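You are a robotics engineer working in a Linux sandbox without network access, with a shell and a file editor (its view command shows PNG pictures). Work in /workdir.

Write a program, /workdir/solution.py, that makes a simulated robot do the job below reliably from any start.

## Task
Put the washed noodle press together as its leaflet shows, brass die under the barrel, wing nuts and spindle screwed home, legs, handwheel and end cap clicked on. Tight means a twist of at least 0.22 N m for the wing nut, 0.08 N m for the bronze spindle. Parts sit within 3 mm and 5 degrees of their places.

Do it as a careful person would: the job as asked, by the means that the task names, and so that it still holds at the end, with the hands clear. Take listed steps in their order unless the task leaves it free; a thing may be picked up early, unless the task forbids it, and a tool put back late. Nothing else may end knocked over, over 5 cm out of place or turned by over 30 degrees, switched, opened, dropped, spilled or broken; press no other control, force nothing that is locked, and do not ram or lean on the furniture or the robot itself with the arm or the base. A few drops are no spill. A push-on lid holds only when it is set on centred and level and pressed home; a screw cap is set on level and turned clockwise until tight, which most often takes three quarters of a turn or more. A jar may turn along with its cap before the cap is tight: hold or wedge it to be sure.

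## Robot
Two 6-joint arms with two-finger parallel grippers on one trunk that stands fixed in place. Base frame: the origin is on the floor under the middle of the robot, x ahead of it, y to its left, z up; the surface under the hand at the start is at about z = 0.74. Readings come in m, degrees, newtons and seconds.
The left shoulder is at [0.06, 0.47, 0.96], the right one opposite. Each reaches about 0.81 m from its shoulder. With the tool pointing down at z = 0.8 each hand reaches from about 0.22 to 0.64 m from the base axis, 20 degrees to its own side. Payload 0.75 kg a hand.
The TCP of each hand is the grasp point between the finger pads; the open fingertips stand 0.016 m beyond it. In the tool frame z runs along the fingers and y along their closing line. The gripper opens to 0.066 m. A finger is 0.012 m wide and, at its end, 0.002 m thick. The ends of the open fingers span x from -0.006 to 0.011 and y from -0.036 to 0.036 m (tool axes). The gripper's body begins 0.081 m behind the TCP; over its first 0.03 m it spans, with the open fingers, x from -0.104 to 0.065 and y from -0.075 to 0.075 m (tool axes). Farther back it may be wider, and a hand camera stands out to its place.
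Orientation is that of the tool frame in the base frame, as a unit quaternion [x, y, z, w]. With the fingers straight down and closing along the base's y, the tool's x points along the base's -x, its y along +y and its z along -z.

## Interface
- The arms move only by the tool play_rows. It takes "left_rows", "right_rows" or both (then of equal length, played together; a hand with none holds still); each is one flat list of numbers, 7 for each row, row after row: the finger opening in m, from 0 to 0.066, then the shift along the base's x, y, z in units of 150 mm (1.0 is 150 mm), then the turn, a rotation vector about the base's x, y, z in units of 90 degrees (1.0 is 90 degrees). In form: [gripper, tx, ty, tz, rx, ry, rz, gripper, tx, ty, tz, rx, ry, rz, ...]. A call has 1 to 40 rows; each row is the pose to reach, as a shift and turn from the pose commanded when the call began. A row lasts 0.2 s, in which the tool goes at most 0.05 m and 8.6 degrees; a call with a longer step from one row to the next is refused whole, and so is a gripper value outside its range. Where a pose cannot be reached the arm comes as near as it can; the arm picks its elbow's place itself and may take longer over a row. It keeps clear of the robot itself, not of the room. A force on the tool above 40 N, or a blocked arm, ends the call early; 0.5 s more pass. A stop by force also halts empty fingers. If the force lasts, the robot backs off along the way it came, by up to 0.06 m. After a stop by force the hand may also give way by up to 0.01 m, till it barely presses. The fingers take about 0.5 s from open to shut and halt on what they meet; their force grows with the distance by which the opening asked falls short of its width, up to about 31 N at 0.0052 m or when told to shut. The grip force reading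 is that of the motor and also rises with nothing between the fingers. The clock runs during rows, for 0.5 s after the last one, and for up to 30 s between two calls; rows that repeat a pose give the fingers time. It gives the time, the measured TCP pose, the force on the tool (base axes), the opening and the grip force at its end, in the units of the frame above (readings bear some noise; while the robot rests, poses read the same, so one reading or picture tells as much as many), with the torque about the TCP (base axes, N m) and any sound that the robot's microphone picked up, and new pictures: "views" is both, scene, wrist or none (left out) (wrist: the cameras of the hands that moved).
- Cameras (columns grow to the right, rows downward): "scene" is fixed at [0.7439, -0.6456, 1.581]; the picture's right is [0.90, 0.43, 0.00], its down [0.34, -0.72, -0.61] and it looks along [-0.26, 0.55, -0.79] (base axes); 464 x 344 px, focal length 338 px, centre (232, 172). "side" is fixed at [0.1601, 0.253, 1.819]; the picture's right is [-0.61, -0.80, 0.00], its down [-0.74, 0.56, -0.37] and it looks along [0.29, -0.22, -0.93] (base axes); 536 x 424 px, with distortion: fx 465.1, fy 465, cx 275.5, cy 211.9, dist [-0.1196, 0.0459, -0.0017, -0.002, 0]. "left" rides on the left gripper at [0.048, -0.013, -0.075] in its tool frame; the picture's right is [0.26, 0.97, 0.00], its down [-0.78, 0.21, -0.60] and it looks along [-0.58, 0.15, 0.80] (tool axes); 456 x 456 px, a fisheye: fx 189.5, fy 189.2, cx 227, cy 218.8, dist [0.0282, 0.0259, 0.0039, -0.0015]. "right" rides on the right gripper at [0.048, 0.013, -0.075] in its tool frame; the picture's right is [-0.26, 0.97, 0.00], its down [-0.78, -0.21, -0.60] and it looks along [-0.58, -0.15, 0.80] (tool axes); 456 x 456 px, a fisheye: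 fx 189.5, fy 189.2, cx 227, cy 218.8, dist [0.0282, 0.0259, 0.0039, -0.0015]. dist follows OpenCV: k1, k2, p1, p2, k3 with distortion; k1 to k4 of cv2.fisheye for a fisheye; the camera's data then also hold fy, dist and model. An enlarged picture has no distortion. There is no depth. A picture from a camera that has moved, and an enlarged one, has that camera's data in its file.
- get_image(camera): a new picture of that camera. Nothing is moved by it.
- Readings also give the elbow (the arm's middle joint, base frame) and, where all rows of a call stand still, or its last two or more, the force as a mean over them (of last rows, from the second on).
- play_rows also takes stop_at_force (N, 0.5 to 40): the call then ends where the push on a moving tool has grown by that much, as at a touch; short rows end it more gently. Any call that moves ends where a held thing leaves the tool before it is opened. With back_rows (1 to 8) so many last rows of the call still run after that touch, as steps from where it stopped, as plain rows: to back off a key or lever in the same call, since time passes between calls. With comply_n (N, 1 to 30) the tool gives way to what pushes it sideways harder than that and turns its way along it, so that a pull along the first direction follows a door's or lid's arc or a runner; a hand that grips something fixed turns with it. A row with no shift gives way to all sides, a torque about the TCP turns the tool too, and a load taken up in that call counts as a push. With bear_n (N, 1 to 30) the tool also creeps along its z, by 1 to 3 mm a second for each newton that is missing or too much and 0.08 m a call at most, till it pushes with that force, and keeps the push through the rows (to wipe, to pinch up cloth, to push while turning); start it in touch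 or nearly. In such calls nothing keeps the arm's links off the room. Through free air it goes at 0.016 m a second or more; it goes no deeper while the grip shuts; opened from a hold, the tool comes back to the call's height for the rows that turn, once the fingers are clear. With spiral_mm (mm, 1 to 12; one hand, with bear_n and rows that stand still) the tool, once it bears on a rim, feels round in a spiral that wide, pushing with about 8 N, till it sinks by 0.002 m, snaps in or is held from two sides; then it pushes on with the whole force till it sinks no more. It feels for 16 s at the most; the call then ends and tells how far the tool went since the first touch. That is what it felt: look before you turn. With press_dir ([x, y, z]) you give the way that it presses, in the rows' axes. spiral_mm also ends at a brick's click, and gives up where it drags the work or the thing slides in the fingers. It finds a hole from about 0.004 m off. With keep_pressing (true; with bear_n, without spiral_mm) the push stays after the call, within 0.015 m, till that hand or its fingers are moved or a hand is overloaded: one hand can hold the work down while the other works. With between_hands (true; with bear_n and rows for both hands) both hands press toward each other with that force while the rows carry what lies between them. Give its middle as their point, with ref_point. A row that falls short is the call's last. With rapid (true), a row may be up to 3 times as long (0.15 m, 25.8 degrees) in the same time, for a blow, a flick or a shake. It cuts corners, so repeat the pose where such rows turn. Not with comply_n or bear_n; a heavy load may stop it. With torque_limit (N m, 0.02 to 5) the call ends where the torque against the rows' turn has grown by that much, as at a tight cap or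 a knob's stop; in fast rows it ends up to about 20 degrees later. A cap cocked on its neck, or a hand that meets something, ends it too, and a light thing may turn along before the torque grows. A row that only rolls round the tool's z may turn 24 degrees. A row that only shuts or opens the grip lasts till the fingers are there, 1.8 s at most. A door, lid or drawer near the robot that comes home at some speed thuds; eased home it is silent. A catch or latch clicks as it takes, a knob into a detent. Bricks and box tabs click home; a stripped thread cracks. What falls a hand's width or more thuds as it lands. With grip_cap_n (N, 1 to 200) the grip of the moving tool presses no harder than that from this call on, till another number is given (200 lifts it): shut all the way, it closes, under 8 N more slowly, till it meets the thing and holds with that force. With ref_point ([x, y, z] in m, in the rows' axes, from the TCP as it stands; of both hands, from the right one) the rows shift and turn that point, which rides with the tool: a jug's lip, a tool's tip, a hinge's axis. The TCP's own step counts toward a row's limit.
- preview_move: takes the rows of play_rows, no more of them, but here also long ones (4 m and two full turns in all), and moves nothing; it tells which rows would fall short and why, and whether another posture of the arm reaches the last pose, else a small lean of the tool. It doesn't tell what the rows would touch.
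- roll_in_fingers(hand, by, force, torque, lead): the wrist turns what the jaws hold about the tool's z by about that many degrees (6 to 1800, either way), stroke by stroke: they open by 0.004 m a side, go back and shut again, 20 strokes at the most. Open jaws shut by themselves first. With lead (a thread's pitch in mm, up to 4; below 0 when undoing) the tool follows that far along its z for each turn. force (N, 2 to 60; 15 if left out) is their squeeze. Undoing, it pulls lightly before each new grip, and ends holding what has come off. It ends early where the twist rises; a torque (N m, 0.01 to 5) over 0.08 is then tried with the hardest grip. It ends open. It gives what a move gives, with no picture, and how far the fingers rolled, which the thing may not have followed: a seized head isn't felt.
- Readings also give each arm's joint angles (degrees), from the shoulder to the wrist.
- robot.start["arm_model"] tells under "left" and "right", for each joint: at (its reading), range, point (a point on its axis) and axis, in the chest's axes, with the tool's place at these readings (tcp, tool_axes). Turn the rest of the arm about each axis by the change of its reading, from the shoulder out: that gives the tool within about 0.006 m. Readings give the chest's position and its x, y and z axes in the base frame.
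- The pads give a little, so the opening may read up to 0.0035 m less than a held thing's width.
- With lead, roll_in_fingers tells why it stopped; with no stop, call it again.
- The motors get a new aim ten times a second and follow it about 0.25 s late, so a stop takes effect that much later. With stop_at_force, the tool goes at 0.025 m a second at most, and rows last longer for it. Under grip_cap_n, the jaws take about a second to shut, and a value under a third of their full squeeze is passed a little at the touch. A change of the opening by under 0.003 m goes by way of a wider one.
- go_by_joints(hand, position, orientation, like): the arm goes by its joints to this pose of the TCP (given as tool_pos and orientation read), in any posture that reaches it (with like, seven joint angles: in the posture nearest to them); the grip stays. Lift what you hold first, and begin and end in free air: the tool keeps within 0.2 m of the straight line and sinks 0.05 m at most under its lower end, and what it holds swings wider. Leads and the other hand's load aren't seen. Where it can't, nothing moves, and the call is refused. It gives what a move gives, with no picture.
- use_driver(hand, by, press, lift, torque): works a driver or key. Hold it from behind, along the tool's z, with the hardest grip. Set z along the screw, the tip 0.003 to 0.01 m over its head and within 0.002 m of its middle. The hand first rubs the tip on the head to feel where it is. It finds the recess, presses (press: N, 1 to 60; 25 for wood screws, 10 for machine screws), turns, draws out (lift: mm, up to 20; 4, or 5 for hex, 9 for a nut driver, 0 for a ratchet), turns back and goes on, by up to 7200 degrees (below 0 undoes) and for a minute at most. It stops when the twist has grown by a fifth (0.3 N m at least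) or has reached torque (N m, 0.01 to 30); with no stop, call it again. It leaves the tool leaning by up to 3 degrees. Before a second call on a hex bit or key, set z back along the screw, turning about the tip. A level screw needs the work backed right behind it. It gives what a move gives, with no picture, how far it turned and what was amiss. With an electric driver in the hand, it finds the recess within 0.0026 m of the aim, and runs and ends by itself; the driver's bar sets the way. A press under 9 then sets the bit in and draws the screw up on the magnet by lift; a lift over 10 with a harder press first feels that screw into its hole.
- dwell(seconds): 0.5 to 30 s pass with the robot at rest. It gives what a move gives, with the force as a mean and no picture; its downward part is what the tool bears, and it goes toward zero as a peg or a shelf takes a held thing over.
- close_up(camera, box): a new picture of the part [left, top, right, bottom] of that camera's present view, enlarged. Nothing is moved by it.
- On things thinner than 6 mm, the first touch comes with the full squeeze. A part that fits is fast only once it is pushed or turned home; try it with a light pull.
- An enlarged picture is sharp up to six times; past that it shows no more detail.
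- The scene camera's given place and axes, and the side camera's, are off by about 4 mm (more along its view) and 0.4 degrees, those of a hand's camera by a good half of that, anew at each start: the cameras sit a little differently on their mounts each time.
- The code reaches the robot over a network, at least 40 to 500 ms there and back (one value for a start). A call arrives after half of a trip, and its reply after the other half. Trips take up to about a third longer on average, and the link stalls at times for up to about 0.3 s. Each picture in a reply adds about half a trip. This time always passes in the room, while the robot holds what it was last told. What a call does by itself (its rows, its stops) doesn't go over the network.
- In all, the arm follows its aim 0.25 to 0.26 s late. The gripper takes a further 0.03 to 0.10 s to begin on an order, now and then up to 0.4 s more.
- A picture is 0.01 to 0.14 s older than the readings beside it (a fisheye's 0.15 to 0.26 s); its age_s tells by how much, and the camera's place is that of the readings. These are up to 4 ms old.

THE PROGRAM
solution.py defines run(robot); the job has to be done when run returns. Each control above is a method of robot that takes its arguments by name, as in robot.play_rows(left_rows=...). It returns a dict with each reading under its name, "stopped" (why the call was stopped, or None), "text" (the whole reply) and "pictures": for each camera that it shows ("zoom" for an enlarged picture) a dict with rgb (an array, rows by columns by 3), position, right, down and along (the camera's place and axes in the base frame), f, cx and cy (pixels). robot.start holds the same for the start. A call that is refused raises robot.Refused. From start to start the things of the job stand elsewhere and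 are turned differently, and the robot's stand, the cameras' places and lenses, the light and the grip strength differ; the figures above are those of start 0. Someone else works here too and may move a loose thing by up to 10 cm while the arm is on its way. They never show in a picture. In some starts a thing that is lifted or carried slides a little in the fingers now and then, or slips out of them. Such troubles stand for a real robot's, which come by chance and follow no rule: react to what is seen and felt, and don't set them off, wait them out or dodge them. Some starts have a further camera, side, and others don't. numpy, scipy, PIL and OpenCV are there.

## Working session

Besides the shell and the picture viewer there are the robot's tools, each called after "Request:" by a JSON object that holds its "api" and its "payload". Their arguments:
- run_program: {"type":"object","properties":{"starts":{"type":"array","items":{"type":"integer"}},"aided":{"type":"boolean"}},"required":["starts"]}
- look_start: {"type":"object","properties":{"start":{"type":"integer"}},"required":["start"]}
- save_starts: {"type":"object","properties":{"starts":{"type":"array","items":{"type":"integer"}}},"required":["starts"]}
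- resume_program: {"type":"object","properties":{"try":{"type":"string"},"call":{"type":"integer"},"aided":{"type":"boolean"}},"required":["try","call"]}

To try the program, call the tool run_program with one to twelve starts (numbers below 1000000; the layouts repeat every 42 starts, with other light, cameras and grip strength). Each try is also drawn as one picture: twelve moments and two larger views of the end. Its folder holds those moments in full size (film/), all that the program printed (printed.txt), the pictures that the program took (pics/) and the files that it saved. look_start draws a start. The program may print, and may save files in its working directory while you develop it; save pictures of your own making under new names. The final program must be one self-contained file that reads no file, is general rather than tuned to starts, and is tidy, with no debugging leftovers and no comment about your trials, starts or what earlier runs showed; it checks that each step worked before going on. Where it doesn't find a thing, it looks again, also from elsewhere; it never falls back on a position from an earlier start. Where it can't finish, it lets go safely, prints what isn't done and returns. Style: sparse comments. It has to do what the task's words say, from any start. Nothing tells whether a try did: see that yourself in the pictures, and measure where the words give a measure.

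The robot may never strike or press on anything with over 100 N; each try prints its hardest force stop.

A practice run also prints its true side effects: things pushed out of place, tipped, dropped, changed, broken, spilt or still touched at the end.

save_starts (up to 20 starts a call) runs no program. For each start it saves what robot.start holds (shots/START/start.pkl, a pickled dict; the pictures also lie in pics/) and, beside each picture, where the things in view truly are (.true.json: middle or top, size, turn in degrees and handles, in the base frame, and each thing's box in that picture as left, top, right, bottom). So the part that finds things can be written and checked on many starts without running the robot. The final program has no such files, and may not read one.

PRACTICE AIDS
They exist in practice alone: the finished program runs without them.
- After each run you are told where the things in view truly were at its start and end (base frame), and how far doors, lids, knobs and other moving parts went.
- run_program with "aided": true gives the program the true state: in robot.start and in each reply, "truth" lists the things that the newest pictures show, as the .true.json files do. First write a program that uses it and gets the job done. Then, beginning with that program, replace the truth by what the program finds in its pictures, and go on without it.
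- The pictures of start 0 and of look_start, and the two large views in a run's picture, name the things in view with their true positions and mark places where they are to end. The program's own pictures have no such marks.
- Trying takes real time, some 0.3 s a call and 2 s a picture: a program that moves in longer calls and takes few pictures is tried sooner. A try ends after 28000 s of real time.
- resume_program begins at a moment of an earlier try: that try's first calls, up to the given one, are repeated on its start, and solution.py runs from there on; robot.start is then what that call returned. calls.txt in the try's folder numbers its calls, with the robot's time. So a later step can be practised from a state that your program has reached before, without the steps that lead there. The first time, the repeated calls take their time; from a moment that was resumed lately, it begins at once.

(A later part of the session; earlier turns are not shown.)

View /tmp/m.png

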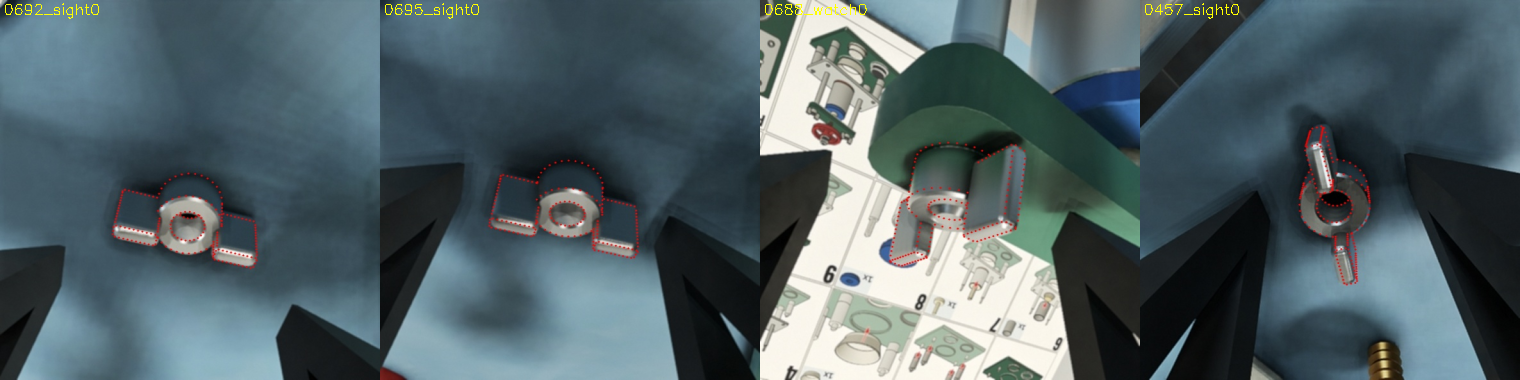

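```bash
cd /workdir; wc -l src/*.py dev/*.py; cat src/a_geom.py src/b_parts.py
```

```text
   249 src/a_geom.py
   188 src/b_parts.py
   231 src/c_vision.py
   310 src/d_arm.py
   224 src/e_search.py
   323 src/f_plan.py
   437 src/g_work.py
   169 src/h_screw.py
    52 src/i_job.py
    50 dev/basic.py
    28 dev/cam.py
     8 dev/ed.py
    51 dev/fitdims.py
    13 dev/lg.py
    73 dev/lib.py
    13 dev/mont.py
    20 dev/rect.py
     7 dev/s1.py
    12 dev/s10.py
    11 dev/s11.py
     5 dev/s2.py
    37 dev/s3.py
    31 dev/s4.py
    10 dev/s5.py
    10 dev/s6.py
    19 dev/s7.py
    18 dev/s8.py
    30 dev/s9.py
    15 dev/t1.py
    10 dev/t10.py
    41 dev/t11.py
     8 dev/t12.py
    27 dev/t2.py
    11 dev/t3.py
    29 dev/t4.py
    16 dev/t5.py
    23 dev/t6.py
    34 dev/t7.py
    10 dev/t8.py
    11 dev/t9.py
    37 dev/x1.py
  2901 total
"""Assembles the noodle press.

Every part has a small geometric model. Its edges are fitted to the pictures to find the part, to learn where the
soft arms truly are, and to line up what a hand holds with its place. The base is fixed near the end of the arms'
reach, so grasps are planned with a leaning tool and checked for room.
"""
import functools
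import heapq
import itertools
import re

import cv2
import numpy as np
from scipy.spatial.transform import Rotation

cv2.setNumThreads(1)

MM = 0.001
DEG = np.pi / 180
BENCH = 0.74
PIXEL_MIDDLE = 0.5
HANDS = ("left", "right")
UP = np.array([0.0, 0.0, 1.0])


# ---------------------------------------------------------------- frames

def norm(v):
    return float(np.linalg.norm(v))


def unit(v):
    return np.asarray(v, float) / (np.linalg.norm(v, axis=-1, keepdims=True) + 1e-12)


def wrap(a, period=2 * np.pi):
    return (a + period / 2) % period - period / 2


def rot(v):
    return cv2.Rodrigues(np.asarray(v, float))[0]


def rotvec(R):
    return Rotation.from_matrix(R).as_rotvec()


def frame(t=(0, 0, 0), R=None):
    T = np.eye(4)
    T[:3, 3] = t
    if R is not None:
        T[:3, :3] = R
    return T


def flat(x, y, z, yaw=0.0):
    return frame((x, y, z), rot([0, 0, yaw]))


def inv(T):
    return frame(-T[:3, :3].T @ T[:3, 3], T[:3, :3].T)


def apply(T, P):
    return np.asarray(P) @ T[:3, :3].T + T[:3, 3]


def shifted(T, d):
    return frame(T[:3, 3] + d, T[:3, :3])


def nudged(T, x, pivot=None):
    """T shifted by x[:3] and turned by x[3:] about pivot, all in the outer frame."""
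    pivot = T[:3, 3] if pivot is None else pivot
    R = rot(x[3:])
    return frame(pivot + R @ (T[:3, 3] - pivot) + x[:3], R @ T[:3, :3])


def gap(A, B):
    """The shift and turn that take A to B."""
    return np.r_[B[:3, 3] - A[:3, 3], rotvec(B[:3, :3] @ A[:3, :3].T)]


def yaw_of(T):
    return float(np.arctan2(T[1, 0], T[0, 0]))


def lean_of(T):
    return float(np.arccos(np.clip(T[2, 2], -1, 1)))


def spin(T, angle):
    return T @ flat(0, 0, 0, angle)


def skews(P):
    S = np.zeros(P.shape[:-1] + (3, 3))
    S[..., 0, 1], S[..., 0, 2], S[..., 1, 2] = -P[..., 2], P[..., 1], -P[..., 0]
    return S - np.swapaxes(S, -1, -2)


# ---------------------------------------------------------------- shapes

class Shape:
    """A part made of upright rounds and slabs (given in mm): its edges, outlines and solid volume."""

    def __init__(self):
        self.points, self.tangents = np.zeros((0, 3)), np.zeros((0, 3))
        self.flanks = np.zeros((0, 5))
        self.solids = []
        self.low, self.high = np.full(3, 1.0), np.full(3, -1.0)

    def _add(self, P, T):
        self.points = np.vstack([self.points, P * MM])
        self.tangents = np.vstack([self.tangents, T])

    def _solid(self, at, z0, z1, half, boxy, holes):
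        at, half = np.array(at) * MM, np.array(half) * MM
        self.solids.append((at, z0 * MM, z1 * MM, half, boxy, np.array(holes, float).reshape(-1, 3) * MM))
        self.low = np.minimum(self.low, [*(at - half), z0 * MM])
        self.high = np.maximum(self.high, [*(at + half), z1 * MM])

    def arc(self, z, r, at=(0, 0), start=0.0, sweep=2 * np.pi, count=None):
        count = count or max(4, int(sweep / np.pi * (8 + 0.9 * r)))
        a = start + sweep * (np.arange(count) + 0.5) / count
        c, s = np.cos(a), np.sin(a)
        self._add(np.c_[at[0] + r * c, at[1] + r * s, 0 * a + z], np.c_[-s, c, 0 * a])
        return self

    def line(self, a, b, count=None):
        a, b = np.array(a, float), np.array(b, float)
        count = count or max(3, int(norm(b - a) / 5))
        self._add(a + np.outer((np.arange(count) + 0.5) / count, b - a), np.tile(unit(b - a), (count, 1)))
        return self

    def round(self, z0, z1, r0, r1=None, bore=0.0, at=(0, 0), rims="bt", bores="bt", flank=True):
        r1 = r0 if r1 is None else r1
        for key, z, r in (("b", z0, r0), ("t", z1, r1)):
            if key in rims:
                self.arc(z, r, at)
            if bore and key in bores:
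                self.arc(z, bore, at)
        if flank:
            count = 1 + int(np.sqrt(z1 - z0) * 2)
            u = (np.arange(count) + 0.5) / count
            rows = np.c_[0 * u + at[0], 0 * u + at[1], z0 + u * (z1 - z0), r0 + u * (r1 - r0)] * MM
            self.flanks = np.vstack([self.flanks, np.c_[rows, 0 * u + (r1 - r0) / (z1 - z0)]])
        self._solid(at, z0, z1, [min(r0, r1)] * 2, False, [(*at, bore)] if bore else [])
        return self

    def slab(self, z0, z1, hx, hy, corner=0.0, holes=(), at=(0, 0), rims="bt", spacing=5):
        corners = [(at[0] + sx * (hx - corner), at[1] + sy * (hy - corner)) for sx, sy in ((1, 1), (-1, 1), (-1, -1), (1, -1))]
        for key, z in (("b", z0), ("t", z1)):
            if key not in rims:
                continue
            for k, (x, y) in enumerate(corners):
                (u, v), out = corners[k - 1], corner * np.array([np.cos(k * np.pi / 2), np.sin(k * np.pi / 2), 0])
                self.line(out + (u, v, z), out + (x, y, z), max(3, int(np.hypot(x - u, y - v) / spacing)))
                if corner > 3:
                    self.arc(z, corner, (x, y), k * np.pi / 2, np.pi / 2, int(2 + 2.5 * corner / spacing))
            for x, y, r in holes:
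                self.arc(z, r, (x, y))
        if corner > 10:
            for xy in corners:
                self.round(z0, z1, corner, at=xy, rims="")
                self.solids[-1] = self.solids[-1][:-1] + (np.array(holes) * MM,)
            self._solid(at, z0, z1, (hx, hy - corner), True, holes)
            hx -= corner
        self._solid(at, z0, z1, (hx, hy), True, holes)
        return self

    @property
    def middle(self):
        return (self.low + self.high) / 2

    @property
    def radius(self):
        return norm(self.high - self.low) / 2

    def hull(self):
        """Points spread over the surface."""
        P = np.vstack([self.edges(eye)[0] for eye in ([1, 0, 0], [0, 1, 0])])
        return P[np.unique(np.rint(P / 0.007), axis=0, return_index=True)[1]]

    def edges(self, eye):
        """Points and tangents of all edges and outlines for a viewer at eye."""
        x, y, z, r, slope = self.flanks.T
        dx, dy = eye[0] - x, eye[1] - y
        half = np.arccos(np.clip((r + slope * (eye[2] - z)) / (np.hypot(dx, dy) + 1e-9), -1, 1))
        P, T = [self.points], [self.tangents]
        for side in (-1, 1):
            a = np.arctan2(dy, dx) + side * half
            P.append(np.c_[x + r * np.cos(a), y + r * np.sin(a), z])
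            T.append(unit(np.c_[slope * np.cos(a), slope * np.sin(a), 0 * a + 1]))
        return np.vstack(P), np.vstack(T)

    def hides(self, P, eye, grow):
        """Which points the shape, grown by that much, hides from eye."""
        hidden = np.zeros(len(P), bool)
        D = eye - P
        D = np.where(np.abs(D) < 1e-9, 1e-9, D)
        flat_sq = D[:, 0] ** 2 + D[:, 1] ** 2

        def through_circle(x, y, r):
            ox, oy = P[:, 0] - x, P[:, 1] - y
            b = (ox * D[:, 0] + oy * D[:, 1]) / flat_sq
            disc = b * b - (ox * ox + oy * oy - r * r) / flat_sq
            root = np.where(disc > 0, np.sqrt(np.abs(disc)), -9.0)
            return -b - root, -b + root

        def through_band(axis, lo, hi):
            a, b = (lo - P[:, axis]) / D[:, axis], (hi - P[:, axis]) / D[:, axis]
            return np.minimum(a, b), np.maximum(a, b)

        for at, z0, z1, half, boxy, holes in self.solids:
            spans = [through_band(2, z0 - grow, z1 + grow)]
            if boxy:
                spans += [through_band(k, at[k] - half[k] - grow, at[k] + half[k] + grow) for k in (0, 1)]
            else:
                spans.append(through_circle(*at, half[0] + grow))
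            enter = np.maximum(np.max([s[0] for s in spans], 0), 0)
            leave = np.minimum(np.min([s[1] for s in spans], 0), 1)
            hit = leave > enter
            if hit.any():
                for x, y, r in holes:
                    a, b = through_circle(x, y, r - grow)
                    hit &= ~((a <= enter) & (b >= leave))
                hidden |= hit
        return hidden

    def distance(self, P):
        """Distance of points from the solid volume, below zero inside."""
        best = np.full(len(P), 1.0)
        for at, z0, z1, half, boxy, holes in self.solids:
            d = P[:, :2] - at
            if boxy:
                d = np.abs(d) - half
                side = np.hypot(*np.maximum(d, 0).T) + np.minimum(d.max(1), 0)
            else:
                side = np.hypot(*d.T) - half[0]
            for x, y, r in holes:
                side = np.maximum(side, r - np.hypot(P[:, 0] - x, P[:, 1] - y))
            tall = np.maximum(z0 - P[:, 2], P[:, 2] - z1)
            outside = np.hypot(np.maximum(side, 0), np.maximum(tall, 0))
            best = np.minimum(best, outside + np.minimum(np.maximum(side, tall), 0))
        return best


PEGS = [(80 * a, 36 * b) for a in (-1, 1) for b in (-1, 1)]
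AXIS_Y, POST_X, RING_X, RING_Y = 30, 58, 40, -55


def make_shapes():
    base = Shape().slab(0, 16, 105, 85, rims="").slab(0.6, 15.9, 104.4, 84.4, 2, rims="b")
    for s in (-1, 1):
        base.line((-102, s * 84.4, 15.7), (102, s * 84.4, 15.7)).line((s * 104.4, -82, 15.7), (s * 104.4, 82, 15.7))
        base.round(16, 21, 26.45, bore=22.8, at=(s * RING_X, RING_Y))
    base.solids = base.solids[2:] + [(np.zeros(2), 0.001, 0.0156, np.array([0.1043, 0.0843]), True, np.zeros((0, 3)))]
    base.round(16, 20.1, 37.75, bore=34.5, at=(0, AXIS_Y))
    for x, y in PEGS:
        base.round(16, 30.4, 4.95, at=(x, y + AXIS_Y)).round(30.4, 32, 4.95, 3.6, at=(x, y + AXIS_Y), rims="t")

    table = Shape().slab(0, 8, 95, 50, 8, [(x, y, 5.55) for x, y in PEGS] + [(0, 0, 17.9)]).round(8, 18, 25.15, bore=22.85)
    nut = Shape().round(0, 10, 9, bore=4.55)
    for s in (-1, 1):
        at = (s * POST_X, 0)
        table.round(8, 108, 6.45, at=at).round(108, 132.8, 3.95, at=at).round(132.8, 134, 3.95, 2.8, at=at, rims="t")
        nut.slab(3.2, 18.4, 5.5, 1.7, at=(s * 13.2, 0), spacing=1.1)
        for a in (-1, 1):
            nut.line((s * 18.6, a * 1.6, 4), (s * 18.6, a * 1.6, 17.5), 12).line((s * 7.8, a * 1.6, 11), (s * 7.8, a * 1.6, 17.5), 6)

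    return {
        "base": base,
        "leg": Shape().round(0, 60, 10.9).round(60, 69.3, 4.95).round(69.3, 71, 4.95, 3.2, rims="t").arc(17, 10.9),
        "dish": Shape().round(0, 9, 32.5, 35.6, 30.5, rims="b", bores="").round(9, 18, 35.6, 38.8, 33.5, rims="", bores="")
        .round(18, 27.6, 38.8, 42, 36.6, rims="t", bores="").round(0, 3, 31, rims="", flank=False).arc(3.2, 30.3),
        "table": table,
        "seal": Shape().round(0.4, 4.7, 29.35, bore=25.9),
        "stand": Shape().round(0, 10, 28.7, rims="b").round(10, 12.8, 24.3, rims="t", flank=False),
        "die": Shape().round(0, 16.8, 22).round(16.8, 18, 22, 20.8, rims="", flank=False),
        "barrel": Shape().round(0, 70, 29.15, bore=26.5),
        "piston": Shape().round(0, 14, 25.35).round(14, 74.2, 8.95).round(74.2, 76, 7.5, rims="", flank=False),
        "lid": Shape().round(7, 16, 29.1, bore=9.8).round(0, 7, 25.3, bore=9.8, rims="b", bores="b"),
        "yoke": Shape().slab(0, 14, 75, 18, 11, [(-POST_X, 0, 4.4), (POST_X, 0, 4.4), (0, 0, 6.45)], spacing=2),
        "nut": nut,
        "spindle": Shape().round(0, 34, 5.85).round(34, 48, 14.8).round(48, 75.5, 4.95).round(75.5, 77, 3.8, rims="", flank=False),
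        "wheel": Shape().round(0, 10, 41.5, bore=32.7).round(0, 17, 13.9, bore=5.4),
        "cap": Shape().round(0, 14.3, 10.95).round(14.3, 19.6, 10.95, 6.6, rims="t"),
        "holder": Shape().slab(0, 5, 25, 25).round(5, 25, 12, bore=7),
    }


SHAPES = make_shapes()


# ---------------------------------------------------------------- arm kinematics

UPPER_ARM, FOREARM, WRIST = 0.3059, 0.3, 0.1998
TOOL_AXES = np.array([[0, 0, 1.0], [0, 1, 0], [-1, 0, 0]])
DOWN = np.diag([-1.0, 1, -1])


def about(axis, angle):
    """Turns about one axis, for any array of angles."""
    angle = np.asarray(angle, float)
    R = np.zeros(angle.shape + (3, 3))
    i, j = (axis + 1) % 3, (axis + 2) % 3
    R[..., axis, axis] = 1
    R[..., i, i] = R[..., j, j] = np.cos(angle)
    R[..., j, i] = np.sin(angle)
    R[..., i, j] = -np.sin(angle)
    return R


def tool_turn(azimuth, tilt, roll=0.0):
    """The tool pointing down, then leaning so that the fingers point out along azimuth."""
    return about(2, azimuth) @ about(1, -np.asarray(tilt)) @ DOWN @ about(2, roll)


def joints_for(shoulder, T):
    """Waist, shoulder, elbow, forearm roll, wrist bend and wrist roll for any array of tool poses."""
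    w = T[..., :3, 3] - WRIST * T[..., :3, 2] - shoulder
    d = np.linalg.norm(w, axis=-1)
    waist = np.arctan2(w[..., 1], w[..., 0])
    lift = np.arccos(np.clip((UPPER_ARM ** 2 + d * d - FOREARM ** 2) / (2 * UPPER_ARM * d), -1, 1))
    elbow = np.arccos(np.clip((d * d - UPPER_ARM ** 2 - FOREARM ** 2) / (2 * UPPER_ARM * FOREARM), -1, 1))
    pitch = -np.arcsin(w[..., 2] / d) - lift
    M = np.swapaxes(about(2, waist) @ about(1, pitch + elbow), -1, -2) @ T[..., :3, :3] @ TOOL_AXES.T
    bend = np.arccos(np.clip(M[..., 0, 0], -1, 1))
    return np.stack([waist, pitch, elbow, np.arctan2(M[..., 1, 0], -M[..., 2, 0]), bend,
                     np.arctan2(M[..., 0, 1], M[..., 0, 2])], -1)


def forward(shoulder, q):
    """The tool pose, and each joint's point and axis, for any array of joint angles."""
    R, p, points, axes = np.eye(3), np.zeros(q.shape[:-1] + (3,)) + shoulder, [], []
    for j, (axis, length) in enumerate(zip((2, 1, 1, 0, 1, 0), (0, UPPER_ARM, FOREARM, 0, 0, WRIST))):
        R = R @ about(axis, q[..., j])
        points.append(p)
        axes.append(R[..., axis])
        p = p + length * R[..., 0]
    T = np.zeros(q.shape[:-1] + (4, 4))
    T[..., :3, :3], T[..., :3, 3], T[..., 3, 3] = R @ TOOL_AXES, p, 1
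    return T, np.array(points), np.array(axes)


def reach_margin(q):
    """How far joint angles lie inside the arm's limits, in metres at the wrist (a degree counts as 3 mm)."""
    stretch = np.sqrt(UPPER_ARM ** 2 + FOREARM ** 2 + 2 * UPPER_ARM * FOREARM * np.cos(np.maximum(q[..., 2], 0)))
    q = q / DEG
    turns = np.min([-9.8 - q[..., 1], (q[..., 4] - 8) / 2, 124 - q[..., 4], 110 - np.abs(q[..., 3]),
                    172 - np.abs(q[..., 5]), 160 - q[..., 2]], 0)
    return np.minimum(0.603 - stretch, turns * 3 * MM)


# ---------------------------------------------------------------- the gripper's shape

FINGER = [(16, -2, 7, 2.5), (0, -7.7, 10.4, 10), (-16, -13.5, 14, 17), (-35, -20, 18, 24), (-58, -26, 24, 26)]
FINGER_OUTLINE = [((-1.9, 0, 16.4), (-25.7, 6.6, -50)), ((6.9, 3.9, 17.2), (18, 24.6, -35)), ((0, 0, 16.4), (5.5, 0, 16.3))]
BODY = [((-14, 26), (-75, 75), (-100, -81)), ((-22, 26), (-72, 72), (-120, -100)), ((-34, 22), (-28, 28), (-145, -95)),
        ((-104, -56), (-22, 22), (-140, -84)), ((-60, -30), (-11, 11), (-138, -110)), ((-30, 30), (-32, 32), (-225, -145))]
CAMERA_BOX = {"left": ((34, 66), (-30, 4), (-104, -76)), "right": ((34, 66), (-4, 30), (-104, -76))}


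def boxes(rows):
    shape = Shape()
    for (x0, x1), (y0, y1), (z0, z1) in rows:
        shape.slab(z0, z1, (x1 - x0) / 2, (y1 - y0) / 2, at=((x0 + x1) / 2, (y0 + y1) / 2), rims="")
    return shape


def finger_at(z):
    table = np.array(FINGER[::-1], float)
    return [np.interp(z, table[:, 0], table[:, k]) for k in (1, 2, 3)]


def finger_shape(side):
    cuts = [16, 11, 6, 0, -7, -15, -25, -36, -48, -62, -81]
    rows = []
    for z1, z0 in zip(cuts, cuts[1:]):
        x0, x1, thick = finger_at(max((z0 + z1) / 2, -58))
        rows.append(((x0, x1), sorted((0, side * thick)), (z0, z1)))
    return boxes(rows)


FINGER_SHAPES = {side: finger_shape(side) for side in (-1, 1)}
BODY_SHAPE = boxes(BODY)


def hand_bodies(T, width, grow):
    fingers = [(shape, T @ frame((0, side * width / 2, 0)), grow) for side, shape in FINGER_SHAPES.items()]
    return fingers + [(BODY_SHAPE, T, grow)]


LIMB = Shape().round(-40, 340, 52, rims="", flank=False)


def arm_bodies(shoulder, q):
    T, points, _ = forward(shoulder, q)
    bodies = hand_bodies(T, 0.066, 0.02)
    for a, b in ((points[1], points[2]), (points[2], points[3]), (points[1], points[1] - UP * 0.3 + 1e-3)):
        turn = unit(np.cross(UP, b - a)) * np.arccos(unit(b - a)[2])
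        bodies.append((LIMB, frame(a, rot(turn)), 0.01))
    return bodies


def skin(rows, spacing):
    """Points on the faces of boxes given in mm."""
    points = []
    for box in rows:
        axes = [np.linspace(lo, hi, int((hi - lo) / spacing) + 2) for lo, hi in box]
        block = np.stack(np.meshgrid(*axes, indexing="ij"), -1)
        inner = np.zeros(block.shape[:3], bool)
        inner[1:-1, 1:-1, 1:-1] = True
        points.append(block[~inner])
    return np.vstack(points) * MM


def finger_skin():
    points = []
    for z in np.r_[16, 12, 7, np.arange(0, -81, -8)]:
        x0, x1, thick = finger_at(z)
        points += [(x, y, z) for x in np.linspace(x0, x1, int((x1 - x0) / 9) + 2) for y in np.linspace(0, thick, int(thick / 12) + 2)]
    return np.array(points) * MM


FINGER_SKIN = finger_skin()
BODY_SKINS = {hand: skin(BODY + [CAMERA_BOX[hand]], 13) for hand in HANDS}


def hand_skin(hand, width):
    """Points on the hand; how much nearer than the rest each may come to things; and which lie on the pads."""
    finger = FINGER_SKIN + [0, width / 2, 0]
    P = np.vstack([finger, finger * [1, -1, 1], BODY_SKINS[hand]])
    pads = (np.abs(np.abs(P[:, 1]) - width / 2) < 1e-6) & (np.arange(len(P)) < 2 * len(finger))
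    return P, np.interp(P[:, 2], [-0.03, 0.016], [0, 7 * MM]), pads
```

```bash
cd /workdir; cat src/d_arm.py
```

```text
# ---------------------------------------------------------------- arms

OPEN = 0.066
JOINT_ZEROS = np.array([0, -78.795, -11.19, 0, -0.04, 0])
FRICTION = np.array([0.13, 1.15, 0.42, 0.1, 0.14, 0.1]) * DEG
SAG = np.array([0, 0.2, 0.09, 0.65, 0.65, 0]) * DEG
GIVE = np.array([0.37, 0.2, 0.1, 0.6, 0.65, 4.5]) * DEG
JOINT_LIMITS = np.array([[-170, -170, 3, -170, -100, -174], [170, -9.1, 165, 170, 125, 174]]) * DEG
STILL = np.array([0.015, 0.015, 0.03, 0.04, 0.03, 0.04]) * DEG
OFFSET_SPREAD = np.array([1.3, 1.3, 1.3, 3, 3, 2.5]) * DEG
LINK_MASSES = (0.8, 0.7, 0.2, 0.7)


class Setback(Exception):
    """A step did not go as planned."""


class Stopped(Setback):
    """A move ended early."""


def jacobian_at(shoulder, q):
    T, points, axes = forward(shoulder, q)
    return T, np.r_[np.cross(axes, T[:3, 3] - points).T, axes.T]


def weight_torques(shoulder, q):
    T, P, A = forward(shoulder, q)
    centres = [(P[1] + P[2]) / 2, (P[2] + P[3]) / 2, P[4], P[5] + 0.08 * T[:3, 2]]
    loads = list(zip(LINK_MASSES, centres, (2, 3, 4, 6)))
    return np.array([sum(m * 9.8 * np.cross(UP, c - P[j]) @ A[j] for m, c, k in loads if k > j) for j in range(6)])


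class Misreading:
    """Learns how the true tool pose differs from the read one: joint offsets plus a part that varies with posture."""

    def __init__(self, shoulder):
        self.shoulder, self.samples, self.solved = shoulder, [], None

    def rigid_part(self):
        """The joints' offsets and the shoulder's shift."""
        if self.solved is None:
            return np.zeros(6), np.zeros(3)
        x = self.solved[1].T @ self.solved[3]
        return x[:6] * OFFSET_SPREAD, x[6:9] * 7 * MM

    def features(self, q):
        T, J = jacobian_at(self.shoulder, q)
        slide = np.r_[np.eye(3), np.zeros((3, 3))]
        return np.hstack([J * OFFSET_SPREAD, slide * 7 * MM, slide @ T[:3, :3] * 2 * MM])

    def kernel(self, qa, Fa, qb, Fb):
        apart = (((qa[:, None] - qb[None]) / [0.3, 0.35, 0.5, 0.6, 0.6, 1.0]) ** 2).sum(-1)
        local = np.diag([2.2 * MM] * 3 + [0.55 * DEG] * 3) ** 2
        return Fa @ Fb.T + np.kron(0.85 * np.exp(-0.5 * apart) + 0.15 * np.exp(-8 * apart), local)

    def add(self, q, error, cov):
        noise = cov + np.diag([0.35 * MM] * 3 + [0.1 * DEG] * 3) ** 2
        self.samples = [s for s in self.samples if np.abs(s[0] - q).max() > 0.05][-45:] + [(q, self.features(q), error, noise)]
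        qs, F = np.array([s[0] for s in self.samples]), np.vstack([s[1] for s in self.samples])
        K = self.kernel(qs, F, qs, F)
        for i, s in enumerate(self.samples):
            K[6 * i:6 * i + 6, 6 * i:6 * i + 6] += s[3]
        K = np.linalg.inv(K)
        self.solved = qs, F, K, K @ np.concatenate([s[2] for s in self.samples])

    def predict(self, q):
        F = self.features(q)
        cov = self.kernel(q[None], F, q[None], F)
        if self.solved is None:
            return np.zeros(6), cov
        qs, Fs, K, weights = self.solved
        cross = self.kernel(q[None], F, qs, Fs)
        return cross @ weights, cov - cross @ K @ cross.T


class Arm:
    """One arm. Its moves are aimed at read poses, and lead each joint by the lag that its friction causes."""

    def __init__(self, link, hand):
        self.link, self.hand = link, hand
        start = link.last
        self.shoulder = np.array(start["arm_model"][hand]["point"][1]) + np.round(start["chest position"], 3)
        self.signs = np.array([-1, 1, 1, -1, 1, -1]) if hand == "left" else np.ones(6)
        self.misreading = Misreading(self.shoulder)
        self.command = self.reported
        self.opening = OPEN
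        self.learned = np.zeros((2, 6))
        self.held, self.load = None, 0.0
        self.eye = start["pictures"][hand]
        self.mount = self.find_mount()

    def reading(self, name):
        return self.link.last[f"{self.hand}_{name}"]

    @property
    def reported(self):
        return frame(self.reading("tool_pos"), Rotation.from_quat(self.reading("orientation")).as_matrix())

    @property
    def angles(self):
        """The joint angles that agree best with the angles and the pose as read."""
        q = (np.delete(self.reading("joint angles"), 2) * self.signs + JOINT_ZEROS) * DEG
        T, J = jacobian_at(self.shoulder, q)
        weights = 1 / np.array([0.12 * MM] * 3 + [0.09 * DEG] * 3)
        J = J * weights[:, None]
        return q + np.linalg.solve(J.T @ J + np.eye(6) / (0.03 * DEG) ** 2, J.T @ (gap(T, self.reported) * weights))

    @property
    def read(self):
        return self.pose_at(self.angles)

    @property
    def width(self):
        return float(self.reading("gripper_width"))

    @property
    def twist(self):
        """The torque about the fingers' own axis, where the arm has least friction."""
        return float(np.dot(self.reading("moment"), self.reported[:3, 2]))

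    def joints(self, T):
        return joints_for(self.shoulder, T)

    def pose_at(self, q):
        return forward(self.shoulder, q)[0]

    def true_of(self, T):
        return nudged(T, self.misreading.predict(self.joints(T))[0])

    def read_of(self, T):
        guess = T
        for _ in range(3):
            guess = nudged(T, -self.misreading.predict(self.joints(guess))[0])
        return guess

    def true_joints(self, T):
        """The joint readings, roughly, for any array of true tool poses."""
        offsets, shift = self.misreading.rigid_part()
        return joints_for(self.shoulder + shift, T) - offsets

    def rough_pose(self, q):
        offsets, shift = self.misreading.rigid_part()
        return forward(self.shoulder + shift, q + offsets)[0]

    def margin(self, T):
        return reach_margin(self.true_joints(T))

    def forearm(self, T):
        """Points under and beside the forearm for an array of tool poses."""
        _, points, axes = forward(self.shoulder, self.joints(T))
        below = np.cross(axes[2], axes[3])
        ring = np.stack([below, axes[2], -axes[2], unit(below + axes[2]), unit(below - axes[2])], 1) * 0.038
        return np.concatenate([(points[3] - axes[3] * back)[:, None] + ring for back in np.arange(0, 0.2, 0.025)], 1)

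    def lags(self, q):
        """Command minus joint angle while each joint runs down (row 0) or up (row 1)."""
        load = weight_torques(self.shoulder, q)
        friction = FRICTION + np.eye(6)[1] * 0.12 * DEG * (load[1] - 7)
        sag = self.give(q, self.load * UP) - load * SAG
        return np.array([sag - friction, sag + friction]) + self.learned

    def give(self, q, force):
        """How far the joints yield when the tool exerts a force (and torque)."""
        return jacobian_at(self.shoulder, q)[1][:len(force)].T @ force * GIVE

    def resync(self):
        """Makes the commanded pose known again, and holds the arm where it is."""
        q = self.angles
        T = self.pose_at(np.clip(q + self.lags(q).mean(0), *JOINT_LIMITS))
        self.command = self.read
        self.link.call("go_by_joints", hand=self.hand, position=T[:3, 3].tolist(), like=list(self.reading("joint angles")),
                       orientation=Rotation.from_matrix(T[:3, :3]).as_quat().tolist())
        self.command = T

    def play(self, poses, openings=None, **options):
        """Plays commanded poses, with further rows between any that lie too far apart."""
        openings = [self.opening] * len(poses) if openings is None else openings
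        steps, last = [], self.command
        for T, opening in zip(poses, openings):
            d = gap(last, T)
            count = int(max(norm(d[:3]) / 0.047, norm(d[3:]) / (8.2 * DEG))) + 1
            steps += [(nudged(last, d * (k + 1) / count), opening) for k in range(count)]
            last = T
        while steps:
            rows = []
            for T, opening in steps[:40]:
                d = gap(self.command, T)
                if norm(d[3:]) > 170 * DEG:
                    break
                rows += [float(opening), *(d[:3] / 0.15).tolist(), *(d[3:] / (90 * DEG)).tolist()]
            (T, self.opening), steps = steps[len(rows) // 7 - 1], steps[len(rows) // 7:]
            reply = self.link.call("play_rows", **{f"{self.hand}_rows": rows}, **options)
            self.command = T
            if reply["stopped"] or "out of reach" in reply["text"]:
                self.resync()
                raise Stopped(f"the {self.hand} arm was stopped ({reply['stopped'] or 'out of reach'})")
        return reply

    def follow(self, path, learn=True, force=(0, 0, 0), **options):
        """Runs through joint angles, one set to a row, after a row that takes up the friction; bears with force."""
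        q = self.angles
        lead, ways, poses = self.joints(self.command) - q - self.give(q, force), np.zeros(6), []
        for target in path:
            (low, high), give = self.lags(target), self.give(target, force)
            moves = np.abs(target - q) > STILL
            ways = np.where(moves, np.sign(target - q), ways)
            before, lead = lead, np.where(ways > 0, high, np.where(ways < 0, low, lead))
            if not poses and np.abs(lead - before)[1:3].max() > 0.5 * DEG:
                poses.append(self.pose_at(q + give + before + 0.85 * (lead - before)))
            q = np.where(moves, target, q)
            poses.append(self.pose_at(np.clip(target + give + lead, *JOINT_LIMITS)))
        reply = self.play(poses, **options)
        if learn:
            miss = np.clip(target - self.angles, -0.5 * FRICTION, 0.5 * FRICTION)
            for j in np.nonzero(ways)[0]:
                self.learned[int(ways[j] > 0), j] += miss[j] * (0.6 if j == 1 else 0.3)
        return reply

    def line(self, *poses, pace=5 * MM, **options):
        """Goes straight to one read pose after the other, slowing toward each."""
        start, path = self.read, []
        for T in poses:
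            d = gap(start, T)
            count = int(max(norm(d[:3]), norm(d[3:]) * 0.15) / pace) + 2
            path += [self.joints(nudged(start, d * (1 - (1 - k / count) ** 2))) for k in range(1, count + 1)]
            start = T
        return self.follow(path, **options)

    def lift(self, height):
        """Lifts what the fingers hold, and weighs it by how far the arm falls short."""
        aim = shifted(self.read, height * UP)
        self.line(aim, learn=False)
        q = self.angles
        sink = (jacobian_at(self.shoulder, q)[1] @ self.give(q, UP))[2]
        self.load = float(np.clip(self.load + (aim[2, 3] - self.read[2, 3]) / sink, 0, 8))

    def push(self, q, forces, **options):
        """Leans on what the hand touches at joint angles q with one force (and torque) after the other."""
        low, high = self.lags(q)
        poses = []
        for force in forces:
            give = self.give(q, force)
            command = q + give + (low + high) / 2 + np.clip(2 * give, (low - high) / 2, (high - low) / 2)
            poses.append(self.pose_at(np.clip(command, *JOINT_LIMITS)))
        return self.play(poses, **options)

    def grip(self, *openings, force=200):
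        self.play([self.command] * (len(openings) + 1), openings + openings[-1:], grip_cap_n=force)

    def views(self, *balls, whole=False):
        """The hand camera's pictures of (centre, radius) balls, placed where the hand is believed, and that pose."""
        self.link.call("dwell", seconds=0.6)
        lens, tool = View(self.eye), self.true_of(self.read)
        lens.pose = tool @ self.mount
        views = [self.link.enlarged(self.hand, lens, *ball) for ball in balls]
        if whole:
            views.append(View(self.link.call("get_image", camera=self.hand)["pictures"][self.hand]))
        tool = self.true_of(self.read)
        for view in views:
            view.pose, view.blockers = tool @ self.mount, hand_bodies(tool, self.width + 2 * MM, 1.5 * MM)
        return views, tool

    def find_mount(self):
        """Places the camera on the hand by the outlines of the open fingers."""
        view = View(self.eye)
        view.pose = inv(self.reported) @ view.given
        outline = Shape()
        for side in (-1, 1):
            for a, b in FINGER_OUTLINE:
                ends = (np.array([a, b]) + [0, self.width / MM / 2, 0]) * [1, side, 1]
                outline.line(*ends, count=int(norm(ends[1] - ends[0]) / 2) + 1)

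        def edges_at(pose):
            view.pose = pose
            return [Edges(view, outline.points, outline.tangents)]

        fit = fit_pose(view.pose, spread_of([2, 2, 3], 0.25), view.eye, edges_at, -1, rounds=4)
        return fit.pose


class Link:
    """The robot and its latest readings."""

    def __init__(self, robot):
        self.robot, self.last, self.sounds = robot, dict(robot.start), []

    def call(self, name, **arguments):
        try:
            reply = getattr(self.robot, name)(**arguments)
        except self.robot.Refused as refusal:
            raise Setback(f"{name} was refused: {refusal}") from None
        self.last.update(reply)
        for line in reply["text"].splitlines():
            if line.startswith("heard"):
                self.sounds += re.findall("snap|pop|crack|thud", line)
        DEV.call(name, arguments, reply)  # dev
        return reply

    def enlarged(self, camera, view, centre, radius):
        """An enlarged picture that holds the ball round centre."""
        ray = unit(centre - view.eye)
        side = unit(np.cross(ray, view.pose[:3, 1]))
        ring = [np.cos(a) * side + np.sin(a) * np.cross(ray, side) for a in np.arange(8) * np.pi / 4]
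        uv = view.project(centre + radius * np.array(ring))
        low, high = np.clip(uv.min(0), 0, view.size - 20), np.clip(uv.max(0), 20, view.size)
        box = [int(v) for v in np.r_[low, np.maximum(high, low + 20)]]
        return View(self.call("close_up", camera=camera, box=box)["pictures"]["zoom"])
```

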